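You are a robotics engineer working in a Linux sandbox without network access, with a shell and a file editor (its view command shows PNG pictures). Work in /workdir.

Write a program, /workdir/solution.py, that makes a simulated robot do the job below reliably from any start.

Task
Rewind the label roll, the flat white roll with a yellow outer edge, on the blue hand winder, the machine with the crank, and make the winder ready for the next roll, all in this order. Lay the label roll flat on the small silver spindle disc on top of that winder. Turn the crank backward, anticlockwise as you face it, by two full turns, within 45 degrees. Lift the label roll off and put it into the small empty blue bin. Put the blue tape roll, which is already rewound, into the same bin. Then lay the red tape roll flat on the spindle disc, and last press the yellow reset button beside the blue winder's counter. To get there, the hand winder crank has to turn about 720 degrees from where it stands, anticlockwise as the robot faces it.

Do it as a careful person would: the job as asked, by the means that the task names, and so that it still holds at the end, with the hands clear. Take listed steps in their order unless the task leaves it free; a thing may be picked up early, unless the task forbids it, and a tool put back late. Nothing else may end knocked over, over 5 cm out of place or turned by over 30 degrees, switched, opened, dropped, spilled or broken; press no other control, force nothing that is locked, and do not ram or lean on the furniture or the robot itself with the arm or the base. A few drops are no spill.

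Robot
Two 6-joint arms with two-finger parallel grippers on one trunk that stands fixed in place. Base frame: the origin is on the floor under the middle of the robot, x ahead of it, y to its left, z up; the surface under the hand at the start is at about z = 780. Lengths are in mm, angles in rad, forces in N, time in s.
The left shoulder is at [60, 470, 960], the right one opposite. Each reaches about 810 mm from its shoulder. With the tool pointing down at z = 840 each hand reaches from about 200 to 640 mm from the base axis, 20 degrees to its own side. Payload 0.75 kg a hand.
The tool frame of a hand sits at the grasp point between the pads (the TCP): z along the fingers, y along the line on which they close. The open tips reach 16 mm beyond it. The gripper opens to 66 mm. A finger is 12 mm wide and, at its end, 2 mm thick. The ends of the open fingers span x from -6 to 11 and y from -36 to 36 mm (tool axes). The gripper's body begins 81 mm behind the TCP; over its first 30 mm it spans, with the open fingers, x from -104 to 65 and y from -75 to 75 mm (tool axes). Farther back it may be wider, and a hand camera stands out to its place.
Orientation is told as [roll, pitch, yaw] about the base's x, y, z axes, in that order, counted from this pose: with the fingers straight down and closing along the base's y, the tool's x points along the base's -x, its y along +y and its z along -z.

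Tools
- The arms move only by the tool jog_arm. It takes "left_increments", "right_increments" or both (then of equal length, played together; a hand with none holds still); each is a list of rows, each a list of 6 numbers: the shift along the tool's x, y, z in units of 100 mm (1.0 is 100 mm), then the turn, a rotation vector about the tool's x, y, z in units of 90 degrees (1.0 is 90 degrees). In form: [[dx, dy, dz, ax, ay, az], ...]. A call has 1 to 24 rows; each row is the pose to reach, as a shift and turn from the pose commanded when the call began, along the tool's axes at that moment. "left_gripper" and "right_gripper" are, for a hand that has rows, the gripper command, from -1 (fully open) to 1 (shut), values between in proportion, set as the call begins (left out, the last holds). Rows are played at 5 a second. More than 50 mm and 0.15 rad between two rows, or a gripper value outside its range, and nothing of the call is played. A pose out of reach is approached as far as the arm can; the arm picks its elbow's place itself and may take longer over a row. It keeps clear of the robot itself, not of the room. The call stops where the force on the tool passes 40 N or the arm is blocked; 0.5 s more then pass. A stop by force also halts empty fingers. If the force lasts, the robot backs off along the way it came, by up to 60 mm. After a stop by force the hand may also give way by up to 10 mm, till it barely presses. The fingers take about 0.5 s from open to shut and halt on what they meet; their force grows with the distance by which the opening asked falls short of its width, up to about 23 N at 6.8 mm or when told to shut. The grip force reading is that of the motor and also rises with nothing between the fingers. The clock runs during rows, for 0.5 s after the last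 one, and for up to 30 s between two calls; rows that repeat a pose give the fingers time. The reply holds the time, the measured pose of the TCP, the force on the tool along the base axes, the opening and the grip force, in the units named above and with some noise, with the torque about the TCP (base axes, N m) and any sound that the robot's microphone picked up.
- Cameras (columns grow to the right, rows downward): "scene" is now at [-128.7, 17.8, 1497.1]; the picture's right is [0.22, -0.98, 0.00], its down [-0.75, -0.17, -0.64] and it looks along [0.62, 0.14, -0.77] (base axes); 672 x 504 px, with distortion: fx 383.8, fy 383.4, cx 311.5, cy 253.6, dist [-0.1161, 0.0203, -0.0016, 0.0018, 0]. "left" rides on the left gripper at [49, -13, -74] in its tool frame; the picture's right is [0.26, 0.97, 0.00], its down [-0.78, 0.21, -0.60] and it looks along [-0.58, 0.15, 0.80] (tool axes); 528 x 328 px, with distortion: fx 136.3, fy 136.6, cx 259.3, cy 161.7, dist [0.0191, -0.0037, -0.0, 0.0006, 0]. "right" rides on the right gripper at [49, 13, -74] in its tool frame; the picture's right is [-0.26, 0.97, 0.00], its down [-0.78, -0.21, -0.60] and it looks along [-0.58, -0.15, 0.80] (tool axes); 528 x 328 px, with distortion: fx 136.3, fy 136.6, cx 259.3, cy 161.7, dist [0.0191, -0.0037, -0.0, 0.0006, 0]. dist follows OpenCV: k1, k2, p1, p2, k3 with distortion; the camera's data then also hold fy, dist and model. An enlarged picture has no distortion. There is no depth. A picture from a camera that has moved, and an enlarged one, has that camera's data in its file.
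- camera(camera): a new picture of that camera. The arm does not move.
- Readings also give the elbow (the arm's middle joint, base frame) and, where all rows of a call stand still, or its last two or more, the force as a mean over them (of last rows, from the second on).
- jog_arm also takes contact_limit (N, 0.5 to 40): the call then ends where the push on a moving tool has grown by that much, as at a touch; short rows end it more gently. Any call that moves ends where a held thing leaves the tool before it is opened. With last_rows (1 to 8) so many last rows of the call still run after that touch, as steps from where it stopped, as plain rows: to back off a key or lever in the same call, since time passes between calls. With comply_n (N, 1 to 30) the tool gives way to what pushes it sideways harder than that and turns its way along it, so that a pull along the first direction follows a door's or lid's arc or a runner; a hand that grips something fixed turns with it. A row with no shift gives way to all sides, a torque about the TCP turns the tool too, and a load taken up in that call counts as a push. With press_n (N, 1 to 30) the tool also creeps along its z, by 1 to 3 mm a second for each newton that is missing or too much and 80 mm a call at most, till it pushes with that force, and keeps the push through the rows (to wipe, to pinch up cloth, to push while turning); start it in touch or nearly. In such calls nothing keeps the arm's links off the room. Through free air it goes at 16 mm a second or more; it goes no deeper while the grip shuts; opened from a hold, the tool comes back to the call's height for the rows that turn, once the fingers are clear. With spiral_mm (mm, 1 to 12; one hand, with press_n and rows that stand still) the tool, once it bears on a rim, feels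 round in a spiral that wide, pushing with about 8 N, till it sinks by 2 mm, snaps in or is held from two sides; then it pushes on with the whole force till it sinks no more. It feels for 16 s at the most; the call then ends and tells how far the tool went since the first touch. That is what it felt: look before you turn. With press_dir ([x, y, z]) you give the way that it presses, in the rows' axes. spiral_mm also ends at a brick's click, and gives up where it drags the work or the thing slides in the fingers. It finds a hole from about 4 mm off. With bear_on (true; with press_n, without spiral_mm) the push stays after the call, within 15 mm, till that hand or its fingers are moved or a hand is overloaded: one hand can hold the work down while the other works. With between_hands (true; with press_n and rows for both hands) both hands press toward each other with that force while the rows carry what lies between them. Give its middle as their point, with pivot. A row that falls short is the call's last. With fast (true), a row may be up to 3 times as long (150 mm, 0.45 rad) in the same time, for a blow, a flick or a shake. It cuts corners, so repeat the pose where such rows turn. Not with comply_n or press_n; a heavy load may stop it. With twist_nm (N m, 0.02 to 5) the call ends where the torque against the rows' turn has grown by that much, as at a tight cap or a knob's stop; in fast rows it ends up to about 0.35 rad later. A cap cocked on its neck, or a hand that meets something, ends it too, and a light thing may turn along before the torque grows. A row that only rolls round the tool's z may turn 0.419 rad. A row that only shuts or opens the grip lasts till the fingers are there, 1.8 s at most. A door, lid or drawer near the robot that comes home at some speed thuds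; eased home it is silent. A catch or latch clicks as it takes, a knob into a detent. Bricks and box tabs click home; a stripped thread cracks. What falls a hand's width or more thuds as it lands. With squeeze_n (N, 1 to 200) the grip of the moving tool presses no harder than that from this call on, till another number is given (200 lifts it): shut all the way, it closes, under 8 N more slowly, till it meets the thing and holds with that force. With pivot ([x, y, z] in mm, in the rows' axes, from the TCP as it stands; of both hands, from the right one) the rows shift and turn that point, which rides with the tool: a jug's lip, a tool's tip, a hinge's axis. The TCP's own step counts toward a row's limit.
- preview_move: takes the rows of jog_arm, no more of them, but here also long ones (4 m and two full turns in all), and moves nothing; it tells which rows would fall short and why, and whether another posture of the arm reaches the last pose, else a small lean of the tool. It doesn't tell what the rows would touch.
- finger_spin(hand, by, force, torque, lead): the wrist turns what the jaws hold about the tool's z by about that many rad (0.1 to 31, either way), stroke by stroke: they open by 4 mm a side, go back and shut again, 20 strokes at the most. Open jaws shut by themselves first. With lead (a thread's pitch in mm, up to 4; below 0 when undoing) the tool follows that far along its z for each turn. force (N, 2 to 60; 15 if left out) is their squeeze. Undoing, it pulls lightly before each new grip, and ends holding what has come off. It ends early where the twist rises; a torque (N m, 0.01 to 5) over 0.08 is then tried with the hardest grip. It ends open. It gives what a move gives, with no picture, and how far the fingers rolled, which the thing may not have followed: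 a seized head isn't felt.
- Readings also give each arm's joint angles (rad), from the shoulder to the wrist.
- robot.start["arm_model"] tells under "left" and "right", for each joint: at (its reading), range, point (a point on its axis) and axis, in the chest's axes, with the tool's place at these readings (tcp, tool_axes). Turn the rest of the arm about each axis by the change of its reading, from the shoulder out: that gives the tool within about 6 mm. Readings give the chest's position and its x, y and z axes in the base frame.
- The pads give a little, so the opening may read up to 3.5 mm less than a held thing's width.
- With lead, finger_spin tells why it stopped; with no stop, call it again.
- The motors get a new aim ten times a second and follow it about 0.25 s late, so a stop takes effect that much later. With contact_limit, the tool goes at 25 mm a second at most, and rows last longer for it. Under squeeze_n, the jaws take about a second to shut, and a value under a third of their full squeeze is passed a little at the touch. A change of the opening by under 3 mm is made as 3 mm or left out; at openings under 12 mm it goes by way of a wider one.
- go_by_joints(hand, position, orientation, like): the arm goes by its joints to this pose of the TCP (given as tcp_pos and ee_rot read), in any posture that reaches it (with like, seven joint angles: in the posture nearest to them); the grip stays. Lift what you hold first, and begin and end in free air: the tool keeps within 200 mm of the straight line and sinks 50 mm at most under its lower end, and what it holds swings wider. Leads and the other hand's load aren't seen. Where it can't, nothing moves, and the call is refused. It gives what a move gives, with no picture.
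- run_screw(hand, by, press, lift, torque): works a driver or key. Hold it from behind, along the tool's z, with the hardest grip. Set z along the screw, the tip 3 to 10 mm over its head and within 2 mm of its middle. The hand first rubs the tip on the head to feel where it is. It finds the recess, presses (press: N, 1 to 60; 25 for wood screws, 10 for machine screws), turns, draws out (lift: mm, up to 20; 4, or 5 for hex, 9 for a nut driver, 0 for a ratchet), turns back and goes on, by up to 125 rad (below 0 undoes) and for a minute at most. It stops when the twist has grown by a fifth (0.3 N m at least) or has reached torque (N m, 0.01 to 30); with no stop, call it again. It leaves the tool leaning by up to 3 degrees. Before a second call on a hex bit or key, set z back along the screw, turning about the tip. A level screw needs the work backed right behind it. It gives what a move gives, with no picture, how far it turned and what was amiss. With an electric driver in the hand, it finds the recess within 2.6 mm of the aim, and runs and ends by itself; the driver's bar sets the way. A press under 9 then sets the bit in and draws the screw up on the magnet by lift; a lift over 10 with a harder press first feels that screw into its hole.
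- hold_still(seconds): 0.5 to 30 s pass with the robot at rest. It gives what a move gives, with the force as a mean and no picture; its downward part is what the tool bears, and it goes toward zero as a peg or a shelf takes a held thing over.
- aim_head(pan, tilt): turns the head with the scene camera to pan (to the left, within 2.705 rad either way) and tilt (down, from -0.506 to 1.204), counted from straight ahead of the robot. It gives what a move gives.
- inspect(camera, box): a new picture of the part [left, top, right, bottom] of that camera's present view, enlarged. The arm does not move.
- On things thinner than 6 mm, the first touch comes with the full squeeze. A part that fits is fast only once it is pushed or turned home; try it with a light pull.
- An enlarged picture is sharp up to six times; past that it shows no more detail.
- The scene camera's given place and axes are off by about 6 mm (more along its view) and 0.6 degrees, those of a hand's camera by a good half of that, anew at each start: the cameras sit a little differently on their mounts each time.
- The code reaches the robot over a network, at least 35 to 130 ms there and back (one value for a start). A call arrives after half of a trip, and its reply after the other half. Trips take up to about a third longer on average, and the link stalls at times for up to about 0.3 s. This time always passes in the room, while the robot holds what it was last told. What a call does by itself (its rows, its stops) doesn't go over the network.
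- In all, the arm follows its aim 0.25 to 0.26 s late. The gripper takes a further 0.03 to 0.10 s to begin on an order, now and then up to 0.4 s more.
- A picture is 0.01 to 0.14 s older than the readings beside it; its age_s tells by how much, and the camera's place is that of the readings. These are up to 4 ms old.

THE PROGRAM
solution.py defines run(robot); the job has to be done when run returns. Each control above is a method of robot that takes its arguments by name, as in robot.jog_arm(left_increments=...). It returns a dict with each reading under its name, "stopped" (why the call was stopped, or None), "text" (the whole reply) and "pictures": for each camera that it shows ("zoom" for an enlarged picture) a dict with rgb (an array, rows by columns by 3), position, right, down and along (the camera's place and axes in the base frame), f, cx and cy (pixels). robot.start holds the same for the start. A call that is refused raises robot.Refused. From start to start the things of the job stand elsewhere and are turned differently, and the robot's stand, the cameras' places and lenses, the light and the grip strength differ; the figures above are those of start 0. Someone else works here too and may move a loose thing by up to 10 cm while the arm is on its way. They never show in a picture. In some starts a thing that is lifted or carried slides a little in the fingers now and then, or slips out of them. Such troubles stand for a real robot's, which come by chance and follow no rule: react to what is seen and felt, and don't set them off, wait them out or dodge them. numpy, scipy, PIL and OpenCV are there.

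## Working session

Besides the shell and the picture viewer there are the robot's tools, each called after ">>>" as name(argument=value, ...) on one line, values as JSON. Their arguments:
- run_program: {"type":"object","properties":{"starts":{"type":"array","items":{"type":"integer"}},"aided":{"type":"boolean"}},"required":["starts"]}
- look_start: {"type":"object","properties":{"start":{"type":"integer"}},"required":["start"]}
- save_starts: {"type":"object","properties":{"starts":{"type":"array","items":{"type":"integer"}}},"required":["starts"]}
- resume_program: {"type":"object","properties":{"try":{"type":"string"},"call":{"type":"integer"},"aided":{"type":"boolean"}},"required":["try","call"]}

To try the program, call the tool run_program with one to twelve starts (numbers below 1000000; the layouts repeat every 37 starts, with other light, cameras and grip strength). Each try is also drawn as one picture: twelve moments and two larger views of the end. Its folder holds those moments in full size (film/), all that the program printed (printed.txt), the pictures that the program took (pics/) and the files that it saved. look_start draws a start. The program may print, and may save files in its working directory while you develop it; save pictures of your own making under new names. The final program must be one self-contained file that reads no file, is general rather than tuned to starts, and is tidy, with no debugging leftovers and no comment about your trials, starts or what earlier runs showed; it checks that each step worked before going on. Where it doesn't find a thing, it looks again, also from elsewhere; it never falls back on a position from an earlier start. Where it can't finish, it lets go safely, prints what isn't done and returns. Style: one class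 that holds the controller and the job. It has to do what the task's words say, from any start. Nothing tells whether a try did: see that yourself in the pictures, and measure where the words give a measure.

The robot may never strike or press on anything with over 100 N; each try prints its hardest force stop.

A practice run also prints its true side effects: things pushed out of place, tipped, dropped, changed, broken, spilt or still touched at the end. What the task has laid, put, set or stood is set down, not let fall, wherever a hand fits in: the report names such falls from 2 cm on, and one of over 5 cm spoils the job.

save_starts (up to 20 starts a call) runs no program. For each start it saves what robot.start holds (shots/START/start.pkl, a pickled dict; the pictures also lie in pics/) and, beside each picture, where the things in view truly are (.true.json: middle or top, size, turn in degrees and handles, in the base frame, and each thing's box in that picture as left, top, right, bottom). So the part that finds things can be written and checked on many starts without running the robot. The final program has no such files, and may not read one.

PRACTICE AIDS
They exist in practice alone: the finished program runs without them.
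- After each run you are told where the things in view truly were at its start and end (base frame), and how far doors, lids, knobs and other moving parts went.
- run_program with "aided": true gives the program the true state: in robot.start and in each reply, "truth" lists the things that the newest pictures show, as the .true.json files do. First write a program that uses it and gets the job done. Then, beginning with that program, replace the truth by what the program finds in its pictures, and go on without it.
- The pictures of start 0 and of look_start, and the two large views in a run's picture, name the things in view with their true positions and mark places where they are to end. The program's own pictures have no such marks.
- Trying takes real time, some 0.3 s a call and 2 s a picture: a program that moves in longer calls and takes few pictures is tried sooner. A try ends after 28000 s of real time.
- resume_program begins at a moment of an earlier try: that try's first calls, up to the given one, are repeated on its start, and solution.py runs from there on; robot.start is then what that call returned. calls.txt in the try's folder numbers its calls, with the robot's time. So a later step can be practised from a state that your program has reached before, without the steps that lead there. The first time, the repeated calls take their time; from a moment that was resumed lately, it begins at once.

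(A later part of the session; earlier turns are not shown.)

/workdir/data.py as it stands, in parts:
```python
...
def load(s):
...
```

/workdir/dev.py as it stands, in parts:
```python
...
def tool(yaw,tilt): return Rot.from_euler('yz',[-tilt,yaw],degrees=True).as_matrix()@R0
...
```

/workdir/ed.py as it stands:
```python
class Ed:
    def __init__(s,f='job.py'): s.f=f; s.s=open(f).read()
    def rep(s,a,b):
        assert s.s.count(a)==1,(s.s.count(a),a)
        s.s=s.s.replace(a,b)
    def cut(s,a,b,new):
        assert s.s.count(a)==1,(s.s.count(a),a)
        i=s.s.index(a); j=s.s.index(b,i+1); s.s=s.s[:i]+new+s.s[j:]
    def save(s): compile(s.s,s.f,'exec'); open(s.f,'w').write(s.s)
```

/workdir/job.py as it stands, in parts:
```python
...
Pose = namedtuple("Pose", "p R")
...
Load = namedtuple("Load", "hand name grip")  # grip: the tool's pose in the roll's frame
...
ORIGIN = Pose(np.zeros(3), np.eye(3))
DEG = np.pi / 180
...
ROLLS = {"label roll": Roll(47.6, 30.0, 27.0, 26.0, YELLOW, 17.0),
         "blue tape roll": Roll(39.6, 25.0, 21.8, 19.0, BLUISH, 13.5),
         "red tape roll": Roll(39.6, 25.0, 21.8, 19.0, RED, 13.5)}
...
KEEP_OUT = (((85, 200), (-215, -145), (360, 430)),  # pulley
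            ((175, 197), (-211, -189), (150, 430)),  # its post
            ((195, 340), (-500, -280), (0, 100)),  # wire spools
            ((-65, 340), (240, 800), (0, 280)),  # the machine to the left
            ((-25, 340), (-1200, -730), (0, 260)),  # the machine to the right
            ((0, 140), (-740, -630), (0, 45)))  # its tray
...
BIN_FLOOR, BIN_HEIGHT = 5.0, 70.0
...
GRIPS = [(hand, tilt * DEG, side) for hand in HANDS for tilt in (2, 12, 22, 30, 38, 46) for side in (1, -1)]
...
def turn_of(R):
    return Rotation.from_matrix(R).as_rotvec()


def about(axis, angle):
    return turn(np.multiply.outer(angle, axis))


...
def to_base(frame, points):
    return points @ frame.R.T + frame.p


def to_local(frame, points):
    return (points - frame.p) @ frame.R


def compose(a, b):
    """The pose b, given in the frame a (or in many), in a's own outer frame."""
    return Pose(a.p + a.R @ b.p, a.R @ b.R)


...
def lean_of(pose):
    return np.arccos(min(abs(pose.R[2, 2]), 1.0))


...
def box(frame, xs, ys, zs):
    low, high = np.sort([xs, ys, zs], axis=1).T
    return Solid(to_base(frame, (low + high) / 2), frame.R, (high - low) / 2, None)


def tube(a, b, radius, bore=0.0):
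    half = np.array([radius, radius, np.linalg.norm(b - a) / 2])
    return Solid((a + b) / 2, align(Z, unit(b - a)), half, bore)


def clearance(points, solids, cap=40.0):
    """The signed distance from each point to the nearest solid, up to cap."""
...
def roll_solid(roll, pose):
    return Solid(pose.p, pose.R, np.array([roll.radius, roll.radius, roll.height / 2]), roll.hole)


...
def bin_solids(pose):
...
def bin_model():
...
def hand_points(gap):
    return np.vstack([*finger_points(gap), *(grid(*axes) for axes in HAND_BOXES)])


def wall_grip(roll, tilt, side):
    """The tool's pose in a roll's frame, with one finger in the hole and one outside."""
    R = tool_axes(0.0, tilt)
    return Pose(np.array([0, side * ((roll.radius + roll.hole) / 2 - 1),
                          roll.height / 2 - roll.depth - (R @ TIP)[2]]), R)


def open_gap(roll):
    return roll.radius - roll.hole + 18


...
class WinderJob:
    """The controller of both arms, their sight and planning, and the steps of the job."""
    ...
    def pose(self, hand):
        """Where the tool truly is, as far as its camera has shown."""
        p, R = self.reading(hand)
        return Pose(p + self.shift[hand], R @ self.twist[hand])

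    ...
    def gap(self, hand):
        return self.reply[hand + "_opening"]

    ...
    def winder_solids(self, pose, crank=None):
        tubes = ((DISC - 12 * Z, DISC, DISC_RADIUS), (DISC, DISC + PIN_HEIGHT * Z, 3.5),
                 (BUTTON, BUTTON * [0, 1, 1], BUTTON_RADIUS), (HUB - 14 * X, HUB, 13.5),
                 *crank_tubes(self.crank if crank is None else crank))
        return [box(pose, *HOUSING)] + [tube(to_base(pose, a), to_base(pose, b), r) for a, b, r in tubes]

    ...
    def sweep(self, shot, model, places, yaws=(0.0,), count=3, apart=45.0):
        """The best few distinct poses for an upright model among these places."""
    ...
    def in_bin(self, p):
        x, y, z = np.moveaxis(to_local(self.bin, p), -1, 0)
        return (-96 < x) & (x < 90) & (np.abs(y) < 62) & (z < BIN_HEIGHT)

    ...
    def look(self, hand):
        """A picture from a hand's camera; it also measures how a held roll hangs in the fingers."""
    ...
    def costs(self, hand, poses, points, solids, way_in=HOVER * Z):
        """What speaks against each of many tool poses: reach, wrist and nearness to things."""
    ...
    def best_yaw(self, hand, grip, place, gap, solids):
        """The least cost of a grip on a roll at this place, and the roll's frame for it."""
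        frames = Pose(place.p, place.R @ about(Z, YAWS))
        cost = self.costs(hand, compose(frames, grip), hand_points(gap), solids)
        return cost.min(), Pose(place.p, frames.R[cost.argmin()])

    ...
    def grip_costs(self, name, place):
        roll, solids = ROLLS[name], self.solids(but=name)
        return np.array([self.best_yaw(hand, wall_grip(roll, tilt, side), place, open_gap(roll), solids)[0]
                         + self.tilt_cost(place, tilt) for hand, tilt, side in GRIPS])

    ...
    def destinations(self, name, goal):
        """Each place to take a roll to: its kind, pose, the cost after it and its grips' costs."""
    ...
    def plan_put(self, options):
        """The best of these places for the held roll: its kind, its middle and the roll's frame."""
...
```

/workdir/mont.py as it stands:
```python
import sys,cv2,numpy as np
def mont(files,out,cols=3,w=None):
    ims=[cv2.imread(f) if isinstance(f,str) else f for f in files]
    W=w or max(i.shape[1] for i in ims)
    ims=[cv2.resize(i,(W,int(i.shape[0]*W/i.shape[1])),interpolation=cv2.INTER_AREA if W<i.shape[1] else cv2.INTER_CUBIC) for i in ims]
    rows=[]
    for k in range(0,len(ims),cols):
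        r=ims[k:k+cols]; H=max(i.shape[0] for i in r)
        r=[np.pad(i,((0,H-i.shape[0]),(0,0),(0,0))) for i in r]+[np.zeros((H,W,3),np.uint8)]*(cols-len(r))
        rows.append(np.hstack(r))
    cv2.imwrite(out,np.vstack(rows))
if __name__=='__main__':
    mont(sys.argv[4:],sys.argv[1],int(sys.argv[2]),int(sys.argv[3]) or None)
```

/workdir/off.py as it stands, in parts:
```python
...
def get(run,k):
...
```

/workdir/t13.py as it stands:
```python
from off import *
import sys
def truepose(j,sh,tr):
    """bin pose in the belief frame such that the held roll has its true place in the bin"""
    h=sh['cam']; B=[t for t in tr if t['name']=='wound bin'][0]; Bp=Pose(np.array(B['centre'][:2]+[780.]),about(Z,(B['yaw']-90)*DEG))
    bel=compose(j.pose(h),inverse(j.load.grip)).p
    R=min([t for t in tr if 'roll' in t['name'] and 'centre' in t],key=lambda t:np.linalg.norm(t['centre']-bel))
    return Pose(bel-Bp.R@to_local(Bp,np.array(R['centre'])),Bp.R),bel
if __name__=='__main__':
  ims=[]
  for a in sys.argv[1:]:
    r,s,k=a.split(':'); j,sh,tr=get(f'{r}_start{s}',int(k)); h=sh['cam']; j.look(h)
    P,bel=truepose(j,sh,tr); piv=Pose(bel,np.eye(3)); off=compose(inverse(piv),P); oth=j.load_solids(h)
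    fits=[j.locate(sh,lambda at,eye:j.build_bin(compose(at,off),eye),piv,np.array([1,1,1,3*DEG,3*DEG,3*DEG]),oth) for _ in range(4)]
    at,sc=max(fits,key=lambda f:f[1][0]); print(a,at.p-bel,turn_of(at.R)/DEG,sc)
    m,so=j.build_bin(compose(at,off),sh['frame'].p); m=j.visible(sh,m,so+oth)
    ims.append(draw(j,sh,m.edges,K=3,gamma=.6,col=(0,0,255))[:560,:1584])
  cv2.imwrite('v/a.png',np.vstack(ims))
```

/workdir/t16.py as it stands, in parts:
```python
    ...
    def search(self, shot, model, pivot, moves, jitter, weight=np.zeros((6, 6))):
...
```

View /workdir/v/a.png

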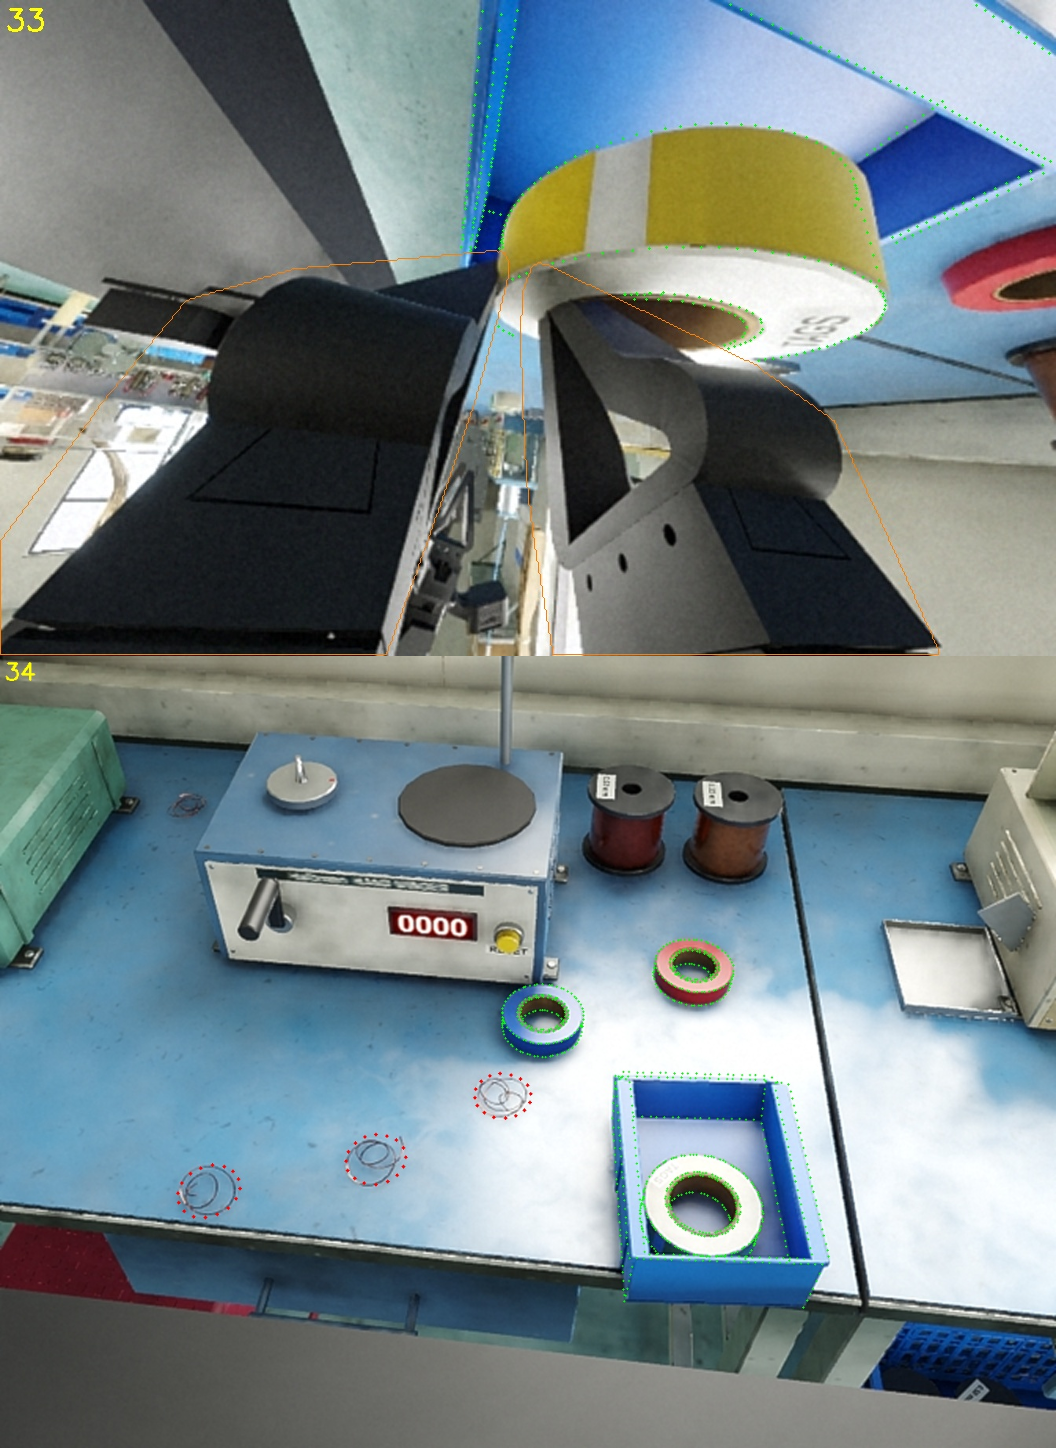

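```bash
cd /workdir && grep -n "bring label roll bin" runs/013_start5/log.txt | head; awk '/bring label roll bin/{f=1} f' runs/013_start5/log.txt | sed -n 1,75p | cut -c1-150 | grep -v "find_roll\|corr"
```

```text
172:c158 t256  bring label roll bin
204:c188 t299  bring label roll bin
226:c207 t331  bring label roll bin
277:c250 t389  bring label roll bin
413:c353 t531  bring label roll bin
438:c370 t557  bring label roll bin
c158 t256  bring label roll bin
c158 t256   destinations #28 bin[361 -205]0+370/0 bin[336 -205]0+209/0 bench[473 175]219+0/445 bench[652 -66]31+4064/3 bench[443 225]220+0/1724 bench[
c158 t256   pick label roll
c159 t262    gap l 39 -> 39.0
c160 t265    travel l [666 267 1030] err [-0.3 -2.4 -2.1] tilt 46 q [-0.29 0.63 0.89 -0.16 0.92 0.28] r570 trim [2 -1 -1 -1 2 0]
c163 t268    move l [666 267 1001] err [0.2 1.0 -2.1] 0.4d n 2 F [26 -7 1]
c164 t269    move l [666 267 1001] err [0.7 0.4 -1.3] 0.3d n 1 F [14 -2 -4]
c166 t270    move l [666 267 1001] err [0.3 0.3 -0.1] 0.3d n 1 F [25 -7 -0]
c169 t274    move l [666 267 970] err [0.8 0.5 1.6] 0.3d n 3 F [-13 3 1]
c170 t275    gap l 0 -> 14.0
c171 t276    move l [666 267 1020] err [0.6 2.0 -5.7] 0.9d n 1 F [1 0 -10]
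c171 t276   put 
c172 t276    load #31 [0.72 0.93] d [-3.5 1.7 1.2] [2.2 -0.2 0.0] grip [3.5 -37.5 13.7] gap 14.0
c172 t276    vantage #31 [-30 60 0]
c174 t285    travel l [282 -158 901] err [0.0 2.4 0.3] tilt 51 q [-1.26 0.70 1.29 0.41 0.30 -0.60] r518 trim [0 -6 -3 -10 2 10]
c175 t285    load #32 [0.79 0.83] d [0.6 -0.0 -1.2] [0.5 0.6 -0.0] grip [2.8 -37.3 15.3] gap 14.0
c175 t285    sight_well #32 [0.67 0.64 0.66 0.24 -0.01 0.48]
c176 t288    move l [312 -217 903] err [0.6 1.6 -1.6] 0.4d n 1 F [-10 31 -0]
c180 t291    move l [312 -217 892] err [0.1 0.2 0.2] 0.1d n 4 F [3 -9 -4]
c181 t291    load #33 [0.83 0.60] d [-0.7 -1.3 0.5] [-0.4 -0.2 0.0] grip [3.6 -36.2 14.5] gap 14.0
c181 t291    still_there #33 [0.47]
c183 t293    move l [313 -217 891] err [-0.9 -1.1 -1.9] 0.3d n 2 F [8 -29 -2]
c187 t297    put #33 EXC Retry('the left hand does not get where it should') ['[0.47 0.73]']
c187 t297   bring #33 EXC Retry('the left hand does not get where it should') ['[0.47 0.73]']
c187 t297  withdraw 
c188 t299   move l [317 -218 891] err [-6.7 1.7 -22.8] 2.5d n 1 F [1 -3 -9]
c188 t299  bring label roll bin
c190 t309   travel l [430 384 884] err [2.1 0.7 4.9] tilt 46 q [-0.30 0.00 2.44 1.98 0.16 -2.19] r263 trim [-1 -1 2 15 2 -10]
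c191 t309   find_bin #34 [348 -159 780][0 0 90] ['[0.65 1.00]', '[0.49 0.94]', '[0.49 0.94]']
c191 t309   destinations #34 bin[360 -205]0+182/0 bin[335 -205]0+48/0 bench[473 175]58+0/445 bench[652 -66]32+2957/3 bench[443 225]59+0/1724 bench[413
c191 t309   put 
c192 t309    load #35 [0.71 0.93] d [-0.6 0.7 0.6] [-0.2 -4.2 0.0] grip [5.2 -36.9 13.4] gap 14.0
c194 t319    travel l [496 98 860] err [0.8 3.1 -1.8] tilt 37 q [-0.78 0.60 1.51 0.51 0.53 -0.87] r480 trim [-2 -1 -4 3 6 1]
c195 t319    load #36 [0.73 0.90] d [1.2 -0.6 -0.1] [0.1 0.3 0.0] grip [3.9 -36.3 13.6] gap 14.0
c196 t320    move l [495 99 845] err [-0.4 -0.1 -1.9] 0.3d n 1 F [2 -3 4]
c197 t322    move l [495 99 828] err [1.1 0.4 0.3] 0.1d n 1 F [0 -1 4]
c198 t322    move l [495 99 824] err [0.0 -1.1 0.0] 0.2d n 1 F [3 -2 5]
c199 t323    move l [495 99 820] err [-1.1 -0.2 -0.6] 0.4d n 1 F [-4 3 4]
c200 t324    move l [495 99 816] err [-1.4 0.8 -1.1] 0.7d n 1 F [-4 2 6]
c201 t325    move l [495 99 812] err [-0.8 0.5 1.2] 0.5d n 1 F [-4 4 8]
c202 t326    move l [495 99 808] err [-0.3 0.4 4.7] 0.3d n 1 F [-8 5 11]
c203 t326    move l [495 99 804] err [0.6 -0.5 7.7] 0.4d n 1 F [-9 6 13]
c204 t327    push #36 got 16.3 of 43 truth {'hand winder crank': -711.2, 'hand winder reset button': -0.0, 'hand winder spindle': -4267.3}
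c205 t329    gap l 28 -> 28.0
c206 t330    move l [496 99 832] err [0.5 0.4 -1.5] 0.6d n 1 F [-1 1 -10]
c207 t331    move l [497 100 865] err [-0.6 0.3 -1.0] 0.3d n 1 F [-1 -0 -8]
c207 t331  bring label roll bin
c208 t335   travel l [320 500 1000] err [-1.1 -0.8 5.0] tilt 15 q [0.07 -0.44 2.21 0.04 1.13 -0.07] r324 trim [-0 6 -3 1 5 1]
c210 t336   find_bin #37 [348 -159 780][0 0 90] ['[0.66 1.00]', '[0.49 0.94]', '[0.49 0.94]']
c210 t336   destinations #37 bin[360 -205]0+184/0 bin[335 -205]0+49/0 bench[473 175]59+0/445 bench[652 -66]32+2957/3 bench[443 225]60+0/1724 bench[413
c210 t336   pick label roll
c211 t341    gap l 39 -> 39.0
c212 t346    travel l [484 161 867] err [-2.4 1.2 -0.2] tilt 47 q [-0.89 0.68 1.40 0.86 1.13 -1.87] r499 trim [-0 3 -5 5 1 2]
c214 t347    move l [484 161 838] err [0.4 -0.3 -0.7] 0.3d n 1 F [2 -3 5]
c215 t348    move l [484 161 838] err [-0.1 0.4 -1.5] 0.3d n 1 F [8 -8 -3]
c217 t349    move l [484 161 838] err [-0.2 -0.2 0.0] 0.1d n 1 F [-8 11 1]
c221 t354    move l [484 161 807] err [-0.2 -1.7 0.8] 0.2d n 4 F [-1 2 -8]
c222 t355    gap l 0 -> 17.0
c223 t356    move l [484 161 857] err [-0.4 -0.4 -1.5] 0.2d n 1 F [-0 1 -9]
c223 t356   put 
```

```bash
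cd /workdir && cat > t17.py <<'E'
import re,glob,numpy as np
# errors after single-call moves / travels
E=[];N=[]
for d in glob.glob('runs/013_*'):
    for l in open(d+'/log.txt'):
        m=re.search(r'move (\w) \[(.*?)\] err \[(.*?)\] (\S+)d n (\d+)',l)
        if m: E.append((np.linalg.norm([float(x) for x in m[3].split()]),int(m[5]),d[-8:],l[:110].strip()))
        m=re.search(r'travel (\w) \[(.*?)\] err \[(.*?)\]',l)
        if m: N.append(np.linalg.norm([float(x) for x in m[3].split()]))
e=np.array([x[0] for x in E]); print(len(e),np.percentile(e,[50,90,97,99,100])); print('travel',np.percentile(N,[50,90,97,99,100]))
print(np.bincount([x[1] for x in E]))
for x in sorted(E,reverse=True)[:14]: print(x[2],x[3])
E
python3 t17.py
```

```text
1550 [ 1.80277564  5.99265966  9.31642908 10.66637642 36.02124373]
travel [ 4.11217704  8.54761667 10.12532417 11.53006648 12.16141439]
[   0 1381   99   49   21]
_start10 c186 t294   move l [387 -82 898] err [-9.8 5.0 -34.3] 4.9d n 1 F [0 0 -10]
_start10 c202 t326   move l [387 -83 911] err [-6.8 4.6 -33.5] 4.5d n 1 F [0 2 -7]
3_start5 c188 t299   move l [317 -218 891] err [-6.7 1.7 -22.8] 2.5d n 1 F [1 -3 -9]
3_start7 c266 t409    move r [386 -152 823] err [3.6 8.1 14.3] 2.4d n 1 F [4 7 23]
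3_start7 c265 t408    move r [386 -152 827] err [3.3 5.8 11.9] 1.9d n 1 F [7 11 22]
_start17 c332 t479   move l [487 160 866] err [5.1 -3.8 10.3] 1.7d n 1 F [12 -14 -7]
3_start7 c357 t535   move l [496 62 866] err [4.4 -0.9 10.9] 1.4d n 1 F [13 -20 -6]
3_start6 c228 t340    move l [381 -43 793] err [1.7 -2.6 10.9] 1.1d n 1 F [0 3 12]
3_start8 c341 t495   move l [490 77 866] err [4.6 -0.5 10.3] 1.2d n 1 F [13 -18 -7]
_start11 c324 t496   move l [497 109 866] err [4.6 -1.9 9.9] 1.4d n 1 F [12 -16 -8]
_start15 c259 t388    move r [546 -11 793] err [2.9 1.9 10.4] 1.2d n 1 F [-4 -4 12]
_start12 c288 t425    move r [385 66 795] err [1.3 2.3 10.6] 0.8d n 1 F [0 1 14]
_start12 c178 t284    move l [346 21 796] err [1.9 -3.1 10.3] 1.3d n 1 F [-4 4 14]
3_start8 c215 t327    move r [379 -137 802] err [2.4 2.1 10.4] 0.9d n 1 F [-1 -3 20]
```

View /workdir/start0/pics/000_scene.png

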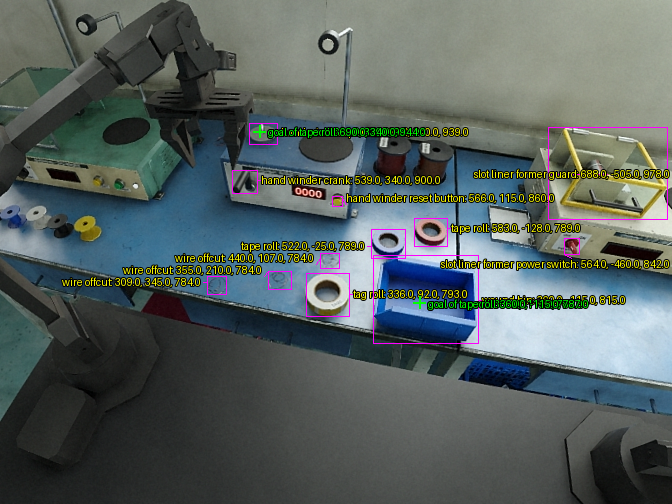

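```bash
cd /workdir && ls start0 start0/pics shots/5 shots/5/pics; python3 -c "
import json,glob
for t in json.load(open(glob.glob('shots/5/pics/*scene*.true.json')[0])) :
    print(t) if any(w in str(t) for w in('bin','roll')) else 0
" | cut -c1-400
```

```text
shots/5:
pics
start.pkl

shots/5/pics:
000_left.json
000_left.png
000_left.true.json
000_right.json
000_right.png
000_right.true.json
000_scene.json
000_scene.png
000_scene.true.json

start0:
pics

start0/pics:
000_left.json
000_left.png
000_right.json
000_right.png
000_scene.json
000_scene.png
```

```bash
cd /workdir && cat data.py; python3 -c "
from data import load
s,t=load(5)
for x in (t if isinstance(t,list) else t.get('scene',t)): print(str(x)[:260])
" | head -30; head -30 t4.py; head -20 t5.py
```

```text
import json,pickle,numpy as np
def load(s):
    d=pickle.load(open(f'/workdir/shots/{s%37}/start.pkl','rb')); T={}
    for c in ['scene','left','right']:
        for t in json.load(open(f'/workdir/shots/{s%37}/pics/000_{c}.true.json'))['things']: T[(t['name'],tuple(t.get('centre',t.get('top'))))]=t
    out={'wires':[]}; tapes=[]
    for (n,c),t in T.items():
        if n=='tag roll': out['label']=np.array(c)
        if n=='tape roll': tapes.append(np.array(c))
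        if n=='wound bin': out['bin']=np.array(c); out['binyaw']=t['yaw']
        if n=='hand winder crank': out['pivot']=np.array(t['pivot'])
        if n=='wire offcut': out['wires'].append(np.array(c))
    tapes.sort(key=lambda c:c[0]); out['blue'],out['red']=tapes
    return d,out
wires
label
pivot
bin
binyaw
blue
red
from off import *
ims=[]
def crank(a):
    R=about(X,-a); e=[circle(HUB-14*X,14,30,X),circle(HUB,14,30,X)]
    for x in(-22,-31): e.append(placed(Model(panel(x,(-6,6),(-6,61),2),np.zeros((0,4))),Pose(HUB,R)).edges)
    return np.vstack(e)
for k,a,bx in((15,0,(270,110,450,270)),(21,227.6,(270,130,450,290)),(22,227.6,(180,60,360,220)),(23,227.6,(180,60,360,220))):
    j,sh,T=get('010',k)
    if sh['cam']!='scene': sh=j.sight_winder('left',4,1.5)
    e=np.vstack([crank(a*DEG),handle_model(a*DEG,to_local(j.winder,sh['frame'].p)).edges])
    ims.append(draw(j,sh,to_base(j.winder,e[:,:3]),4,bx))
sh=get('010',4)[1]; u=j.project(sh,to_base(j.winder,BUTTON)).astype(int)
e=np.vstack([circle(BUTTON,11.5,24,X),circle(BUTTON+11*X,15,24,X),circle(BUTTON+19*X,15,24,X)])
ims.append(draw(j,sh,to_base(j.winder,e[:,:3]),8,(u[0]-45,u[1]-45,u[0]+45,u[1]+35)))
L=pickle.load(open('runs/008_start0/log.pkl','rb')); ims.append(cv2.resize(L[1]['pic']['rgb'][60:220,348:528,::-1],None,fx=4,fy=4))
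mont(ims,'v/a.png',3,520)
from off import *
import time
for k in list(range(16,35)):
    j,sh,T=get('010',k)
    if sh['cam']=='scene': continue
    tr=[t['now'] for t in T if t['name']=='hand winder crank']; c=j.crank/DEG; t=time.time(); S=[]
    o=j.sight; 
    def sg(*a): r=o(*a); S.append(r[1]); return r
    j.sight=sg
    try: j.sight_crank('left')
    except Retry as e: print(e)
    print(k,f'exp {c:.0f} got {j.crank/DEG:.0f}',tr,np.array(S),j.shift['left'].round(),(turn_of(j.twist['left'])/DEG).round(1),f'{time.time()-t:.1f}')
```

```bash
cd /workdir && cat > t18.py <<'E'
from off import *
from t13 import truepose
for run,k,goal in(('013_start18',33,(272,-119,812)),('013_start5',33,(313,-217,860))):
    j,sh,tr=get(run,k); h=sh['cam']; j.look(h); P,bel=truepose(j,sh,tr)
    print(run,'belief bin',j.bin.p,turn_of(j.bin.R)/DEG,'true',P.p,turn_of(P.R)/DEG,'gap',j.gap(h))
    t=j.pose(h); print('tool in bin',to_local(j.bin,np.array(goal,float)),(j.bin.R.T@t.R).round(2).tolist())
    for B in(j.bin,P):
      for gap in(14,28):
        pts=hand_points(gap)
        for dz in(32,16,0):
            c=clearance(to_base(Pose(np.array(goal)+dz*Z,t.R),pts),bin_solids(B)); i=c.argsort()[:2]
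            print(gap,dz,c[i],pts[i].tolist(),to_local(B,to_base(Pose(np.array(goal)+dz*Z,t.R),pts[i[0]])))
E
python3 t18.py
```

```text
013_start18 belief bin [ 356.49 -122.72  780.  ] [-0.   -0.   -1.09] true [ 353.36 -124.08  780.41] [ 0.  0. -1.] gap 14.0
tool in bin [-84.55   2.11  32.  ] [[-0.02, 1.0, 0.02], [0.89, 0.02, -0.46], [-0.46, 0.01, -0.89]]
14 32 [-1.16 -0.93] [[10.548957055214723, -12.581595092024537, 6.570000000000007], [-4.484662576687114, -12.581595092024537, 6.570000000000007]] [-97.16   8.19  53.21]
14 16 [-1.16 -0.93] [[10.548957055214723, -12.581595092024537, 6.570000000000007], [-4.484662576687114, -12.581595092024537, 6.570000000000007]] [-97.16   8.19  37.21]
14 0 [-1.49 -1.16] [[26.614545454545453, -12.577272727272728, -51.81], [10.548957055214723, -12.581595092024537, 6.570000000000007]] [-98.51  49.19  65.74]
28 32 [-1.79 -1.65] [[-1.5, -14.0, 16.3], [-4.484662576687114, -14.0, 6.570000000000007]] [-98.21  -7.    50.06]
28 16 [-1.79 -1.65] [[-1.5, -14.0, 16.3], [-4.484662576687114, -14.0, 6.570000000000007]] [-98.21  -7.    34.06]
28 0 [-1.79 -1.65] [[-1.5, -14.0, 16.3], [-4.484662576687114, -14.0, 6.570000000000007]] [-98.21  -7.    18.06]
14 32 [-1.96 -0.29] [[12.718181818181819, -16.29272727272727, -3.1599999999999966], [-7.577272727272726, -16.29272727272727, -3.1599999999999966]] [-97.96  16.07  60.41]
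14 16 [-1.96 -1.67] [[12.718181818181819, -16.29272727272727, -3.1599999999999966], [-7.577272727272726, -16.29272727272727, -3.1599999999999966]] [-97.96  16.07  44.41]
14 0 [-1.96 -1.67] [[12.718181818181819, -16.29272727272727, -3.1599999999999966], [-7.577272727272726, -16.29272727272727, -3.1599999999999966]] [-97.96  16.07  28.41]
28 32 [-1.25 -1.11] [[8.4, -16.0, 16.3], [-1.5, -16.0, 16.3]] [-97.25   3.33  45.09]
28 16 [-1.85 -1.25] [[17.262307692307694, -16.07153846153846, -22.619999999999997], [8.4, -16.0, 16.3]] [-98.15  29.02  59.63]
28 0 [-1.85 -1.71] [[17.262307692307694, -16.07153846153846, -22.619999999999997], [-14.214615384615383, -16.07153846153846, -22.619999999999997]] [-98.15  29.02  43.63]
013_start5 belief bin [ 348.66 -158.88  780.  ] [ 0.    0.   89.89] true [ 346.18 -157.07  777.81] [ 0.  0. 90.] gap 14.0
tool in bin [-58.19  35.56  80.  ] [[0.52, 0.5, -0.69], [0.34, -0.87, -0.36], [-0.78, -0.05, -0.62]]
14 32 [32.98 33.07] [[8.4, -9.0, 16.3], [10.548957055214723, -12.581595092024537, 6.570000000000007]] [-69.54  40.35  95.71]
14 16 [19.15 19.51] [[65.0, 24.0, -72.0], [10.548957055214723, -12.581595092024537, 6.570000000000007]] [37.61 63.13 89.15]
14 0 [3.15 5.6 ] [[65.0, 24.0, -72.0], [65.0, 8.0, -72.0]] [37.61 63.13 73.15]
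28 32 [29.85 30.65] [[8.4, -16.0, 16.3], [8.4, -14.0, 16.3]] [-73.01  46.42  96.05]
28 16 [16.31 17.71] [[10.548957055214723, -19.581595092024536, 6.570000000000007], [8.4, -16.0, 16.3]] [-66.93  53.78  84.62]
28 0 [3.15 3.19] [[65.0, 24.0, -72.0], [12.718181818181819, -23.29272727272727, -3.1599999999999966]] [37.61 63.13 73.15]
14 32 [36.05 36.16] [[10.548957055214723, -12.581595092024537, 6.570000000000007], [8.4, -9.0, 16.3]] [-65.18  45.34 102.48]
14 16 [21.34 22.16] [[65.0, 24.0, -72.0], [65.0, 8.0, -72.0]] [35.92 60.58 91.34]
14 0 [5.36 6.29] [[65.0, 24.0, -72.0], [65.0, 8.0, -72.0]] [35.92 60.58 75.34]
28 32 [32.93 33.77] [[8.4, -16.0, 16.3], [8.4, -14.0, 16.3]] [-74.74  44.07  98.24]
28 16 [19.35 20.89] [[10.548957055214723, -19.581595092024536, 6.570000000000007], [8.4, -16.0, 16.3]] [-68.64  51.42  86.81]
28 0 [5.36 5.78] [[65.0, 24.0, -72.0], [12.718181818181819, -23.29272727272727, -3.1599999999999966]] [35.92 60.58 75.34]
```

```bash
cd /workdir && cp job.py v/job_013b.py && cat > e2.py <<'E'
from ed import Ed
e=Ed()
e.cut('def bin_solids(pose):','def bin_model():','''def bin_solids(pose, thicker=0.0):
    """The bin's walls, which can be made thicker on their outer side."""
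    wide = 69 + thicker
    solids = [box(pose, (-100 - thicker, -96), (-wide, wide), (0, BIN_HEIGHT))]
    for s in (1, -1):
        solids += [box(pose, (-100, 76), (64 * s, wide * s), (0, 62)),
                   box(pose, (76, 99), (64 * s, wide * s), (20, 47)),
                   box(pose, (-100, 68), (61 * s, (wide + 4) * s), (64, BIN_HEIGHT))]
    front = Pose(to_base(pose, np.array([77.0, 0, BIN_FLOOR])), pose.R @ about(Y, 0.48))
    return solids + [box(front, (0, 4 + thicker), (-69, 69), (0, 41))]


''')
e.cut('    def solids(self, but=None):','    def sweep(self, shot','''    def solids(self, but=None, work=None):
        """All that a hand must keep clear of, the table aside, when it works at a place.

        The bin's walls are filled up on their far side, so that no plan reaches through them.
        """
        solids = [box(ORIGIN, (-300, 170), (-700, 700), (600, 835))]  # own deck
        if self.winder:
            solids += self.winder_solids(self.winder) + [box(self.winder, *b) for b in KEEP_OUT]
        if self.bin and work and self.in_bin(work.p):
            solids += bin_solids(self.bin, 22)
        elif self.bin:
            solids += bin_solids(self.bin) + [box(self.bin, (-96, 77), (-64, 64), (0, 64))]
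        solids += [roll_solid(ROLLS[name], pose) for name, pose in self.rolls.items() if name != but]
        return solids + self.litter

''')
e.rep('roll, solids = ROLLS[name], self.solids(but=name)\n        return np.array','roll, solids = ROLLS[name], self.solids(name, place)\n        return np.array')
e.rep('''        self.rolls[name] = self.best_yaw(hand, grip, self.rolls[name], open_gap(roll), self.solids(name))[1]
''','''        solids = self.solids(name, self.rolls[name])
        self.rolls[name] = self.best_yaw(hand, grip, self.rolls[name], open_gap(roll), solids)[1]
''')
e.rep('''        roll, solids, plans = ROLLS[name], self.solids(), []
        for kind, place, after, _ in options:
''','''        roll, plans = ROLLS[name], []
        for kind, place, after, _ in options:
            solids = self.solids(work=place)
''')
e.save()
E
python3 e2.py && cat > plan.py <<'E'
"""offline planner simulation on the true layouts"""
import sys,time
from off import *
from data import load
def make(s):
    d,T=load(s)
    class R: start=d; Refused=RuntimeError
    j=WinderJob(R)
    j.winder=Pose(np.r_[T['pivot'][:2],780.],np.eye(3)); j.bin=Pose(np.r_[T['bin'][:2],780.],about(Z,(T['binyaw']-90)*DEG))
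    for n,k in(('label roll','label'),('blue tape roll','blue'),('red tape roll','red')): j.rolls[n]=Pose(np.r_[T[k][:2],780+ROLLS[n].height/2],np.eye(3))
    j.litter=[tube(np.r_[w[:2],780.],np.r_[w[:2],789.],26) for w in T['wires']]
    return j
def sim(s):
    j=make(s); o=f'{s:2d}'; worst=0
    for name,goal in(('label roll','disc'),('label roll','bin'),('blue tape roll','bin'),('red tape roll','disc')):
        roll=ROLLS[name]; o+=' |'
        for leg in range(4):
            opts=j.destinations(name,goal)
            onward=np.min([a+c for _,_,a,c in opts],0); pc=j.grip_costs(name,j.rolls[name]); tot=pc+onward; k=tot.argmin()
            hand,tilt,side=GRIPS[k]; grip=wall_grip(roll,tilt,side); del j.rolls[name]; j.load=Load(hand,name,grip)
            kind,place,frame=j.plan_put(opts); tool=compose(frame,grip); P=Pose(place,np.eye(3))
            c=j.costs(hand,Pose(tool.p[None],tool.R[None]),hand_points(open_gap(roll)-6),j.solids(work=P))[0]
            o+=f' {hand[0]}{lean_of(tool)/DEG:.0f}:{pc[k]:.0f}>{c:.0f}'
            if kind=='bin':
                room=clearance(to_base(tool,hand_points(open_gap(roll)-6)),bin_solids(j.bin,22)).min(); q=to_local(j.bin,place)
                o+=f' ({q[0]:.0f},{q[1]:.0f},{q[2]:.0f}) rm{room:.0f}'
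                if 'blue' in name: o+=f' ov{87.2-np.linalg.norm((place-j.rolls["label roll"].p)[:2]):.0f}'
            worst=max(worst,c,pc[k]); j.load=None; j.rolls[name]=P
            if kind==goal: break
    return o+(f'  WORST {worst:.0f}' if worst>15 else '')
if __name__=='__main__':
    from multiprocessing import Pool
    t=time.time()
    with Pool(2) as p:
        for l in p.imap(sim,[int(a) for a in sys.argv[1:]] or range(37)): print(l,flush=True)
    print(time.time()-t)
E
OMP_NUM_THREADS=1 python3 plan.py
```

```text
multiprocessing.pool.RemoteTraceback: 
"""
Traceback (most recent call last):
  File "/workdir/plan.py", line 18, in sim
    opts=j.destinations(name,goal)
  File "/workdir/job.py", line 1172, in destinations
    for place, cramped in self.relay_places(name):
                          ~~~~~~~~~~~~~~~~~^^^^^^
  File "/workdir/job.py", line 1162, in relay_places
    + 20 * self.hidden_share(name, place)))
           ~~~~~~~~~~~~~~~~~^^^^^^^^^^^^^
  File "/workdir/job.py", line 872, in hidden_share
    return self.hidden(self.overview, rim, self.screens()).mean()
           ~~~~~~~~~~~^^^^^^^^^^^^^^^^^^^^^^^^^^^^^^^^^^^^
  File "/workdir/job.py", line 628, in hidden
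    eye, steps = shot["frame"].p, np.arange(2, 260, 2.5)
                 ~~~~^^^^^^^^^
TypeError: 'NoneType' object is not subscriptable
"""

The above exception was the direct cause of the following exception:

Traceback (most recent call last):
  File "/workdir/plan.py", line 35, in <module>
    for l in p.imap(sim,[int(a) for a in sys.argv[1:]] or range(37)): print(l,flush=True)
             ~~~~~~^^^^^^^^^^^^^^^^^^^^^^^^^^^^^^^^^^^^^^^^^^^^^^^^^
TypeError: 'NoneType' object is not subscriptable
```

```bash
cd /workdir && sed -i "s/^    j=WinderJob(R)/    j=WinderJob(R); j.overview={'frame':Pose(np.array([-128.,18,1497]),None)}/" plan.py && OMP_NUM_THREADS=1 python3 plan.py
```

```text
 0 | l38:3>0 | l38:1>6 (-46,12,18) rm5 | r25:2>1 (38,-20,14) rm13 ov-3 | r38:1>0 l43:1>0
 1 | l38:4>0 | l33:1>1 (-46,12,18) rm8 | l22:0>1 (38,-20,14) rm11 ov-3 | r38:1>1 l43:2>0
 2 | l38:3>0 | l33:1>1 r17:3>0 (-46,12,18) rm16 | l22:1>0 r22:2>1 (38,-20,14) rm12 ov-3 | r30:2>0 l43:3>0
 3 | l38:3>0 | l33:1>1 r17:4>0 (-46,-12,18) rm14 | r20:1>3 (38,20,14) rm3 ov-3 | r38:2>0 l43:3>0
 4 | l38:4>0 | l30:3>1 (-46,12,18) rm9 | l22:0>0 (38,-20,14) rm11 ov-3 | r41:2>0 l43:1>0
 5 | l43:2>0 | l33:2>0 r2:0>0 (-46,-12,18) rm21 | r22:0>1 (38,20,14) rm11 ov-3 | r22:0>0 l43:1>0
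 6 | l38:3>0 | l38:1>5 (-46,12,18) rm5 | l30:3>0 (38,-20,14) rm11 ov-3 | r38:1>0 l43:3>0
 7 | l43:2>0 | l33:2>0 r2:0>0 (-46,-12,18) rm21 | r22:0>1 (38,20,14) rm11 ov-3 | r30:0>0 l43:1>0
 8 | l43:2>0 | l33:2>1 r12:0>0 (-46,12,18) rm19 | r25:2>1 (38,-20,14) rm14 ov-3 | r30:0>0 l43:2>0
 9 | l51:3>2 | l41:10>2 r30:0>1 (-46,12,18) rm8 | r25:3>1 (38,-20,14) rm13 ov-3 | r38:1>0 l51:4>2
10 | l38:3>0 | l30:3>1 (-46,12,18) rm9 | l25:1>0 (38,-20,14) rm12 ov-3 | r38:1>0 l43:1>0
11 | l38:3>0 | l43:1>3 (-46,12,18) rm7 | l30:1>0 (38,-20,14) rm11 ov-3 | r38:1>0 l43:1>0
12 | l38:3>0 | l33:1>1 r12:1>0 (-46,12,18) rm19 | r25:4>6 (38,-20,14) rm12 ov-3 | r22:2>0 l43:2>0
13 | l43:2>0 | l38:2>0 r12:1>0 (-46,12,18) rm19 | r25:2>1 (38,-20,14) rm13 ov-3 | r30:0>0 l43:1>0
14 | l38:3>0 | l28:1>4 (-46,12,18) rm4 | l22:0>0 r22:1>1 (38,-20,14) rm12 ov-3 | r30:1>0 l35:1>0
15 | l38:4>0 | l30:3>1 (-46,12,18) rm7 | l25:1>0 (38,-20,14) rm13 ov-3 | r38:3>0 l43:1>0
16 | l51:4>0 | l41:2>4 (-46,-12,18) rm10 | l38:1>4 (38,20,15) rm6 ov-3 | r46:2>4 l51:3>0
17 | l38:3>0 | l33:1>5 (-46,12,18) rm6 | l30:6>3 (38,-20,15) rm5 ov-3 | r46:2>1 l43:1>0
18 | l43:3>0 | l33:2>0 r12:0>0 (-46,12,18) rm19 | r25:8>0 (38,-20,14) rm13 ov-3 | r38:1>0 l43:1>0
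19 | l38:4>0 | l30:3>1 (-46,12,18) rm9 | l22:2>0 (38,-20,14) rm11 ov-3 | r38:1>0 l43:1>0
20 | l38:3>0 | l38:1>7 (-46,12,18) rm5 | r20:1>1 (38,-20,14) rm10 ov-3 | r41:2>0 l43:1>0
21 | l38:4>0 | l30:3>1 (-46,12,18) rm9 | l22:0>0 (38,-20,14) rm11 ov-3 | r38:1>0 l43:1>0
22 | l43:2>0 | l33:2>0 r2:0>0 (-46,-12,18) rm28 | r22:0>1 (38,20,14) rm11 ov-3 | r2:0>0 l43:2>0
23 | l38:3>0 | l43:1>5 (-46,12,18) rm6 | l33:1>3 (38,-20,14) rm12 ov-3 | r46:2>1 l43:2>0
24 | l43:2>0 | l33:2>1 r12:0>0 (-46,-12,18) rm19 | r25:2>0 (38,20,14) rm13 ov-3 | r38:3>0 l43:1>0
25 | l38:3>0 | l38:1>6 (-46,12,18) rm5 | r20:1>1 (38,-20,14) rm10 ov-3 | r38:1>0 l43:1>0
26 | l38:3>0 | l38:1>5 (-46,12,18) rm5 | r22:2>1 (38,-20,14) rm11 ov-3 | r38:2>0 l43:1>0
27 | l38:3>0 | l33:1>0 r17:1>0 (-46,-12,18) rm15 | l33:2>1 (38,20,14) rm9 ov-3 | r38:1>0 l43:2>0
28 | l38:3>0 | l33:1>1 r25:1>2 (-46,12,18) rm8 | l33:2>5 (38,-20,14) rm7 ov-3 | r46:2>1 l41:2>0
29 | l38:3>0 | l33:1>1 r12:1>0 (-46,-12,18) rm19 | r22:0>0 (38,20,14) rm11 ov-3 | r41:2>0 l43:1>0
30 | l38:3>0 | l28:1>6 (-46,-12,18) rm3 | l30:1>0 r22:0>0 (38,20,15) rm12 ov-3 | r22:0>0 l43:3>0
31 | l38:2>0 | l33:1>0 r12:0>0 (-46,-12,18) rm19 | r22:4>0 (38,20,15) rm12 ov-3 | r22:0>0 l43:2>0
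32 | l38:3>0 | l28:1>4 (-46,-12,18) rm4 | l30:2>6 (38,20,14) rm6 ov-3 | r38:1>0 l41:3>0
33 | l43:3>0 | l46:1>2 r12:1>0 (-46,-12,18) rm19 | l30:1>2 (38,20,14) rm12 ov-3 | r30:1>0 l43:1>0
34 | l38:4>0 | l30:3>1 (-46,12,18) rm9 | l22:0>0 (38,-20,14) rm11 ov-3 | r38:1>1 l43:1>0
35 | l43:2>0 | l28:2>4 (-46,12,18) rm5 | r25:4>0 (38,-20,14) rm13 ov-3 | r38:1>0 l43:3>0
36 | l38:3>0 | l46:1>7 (-46,12,18) rm3 | l30:0>2 (38,-20,14) rm5 ov-3 | r38:6>5 l43:1>0
32.89177894592285
```

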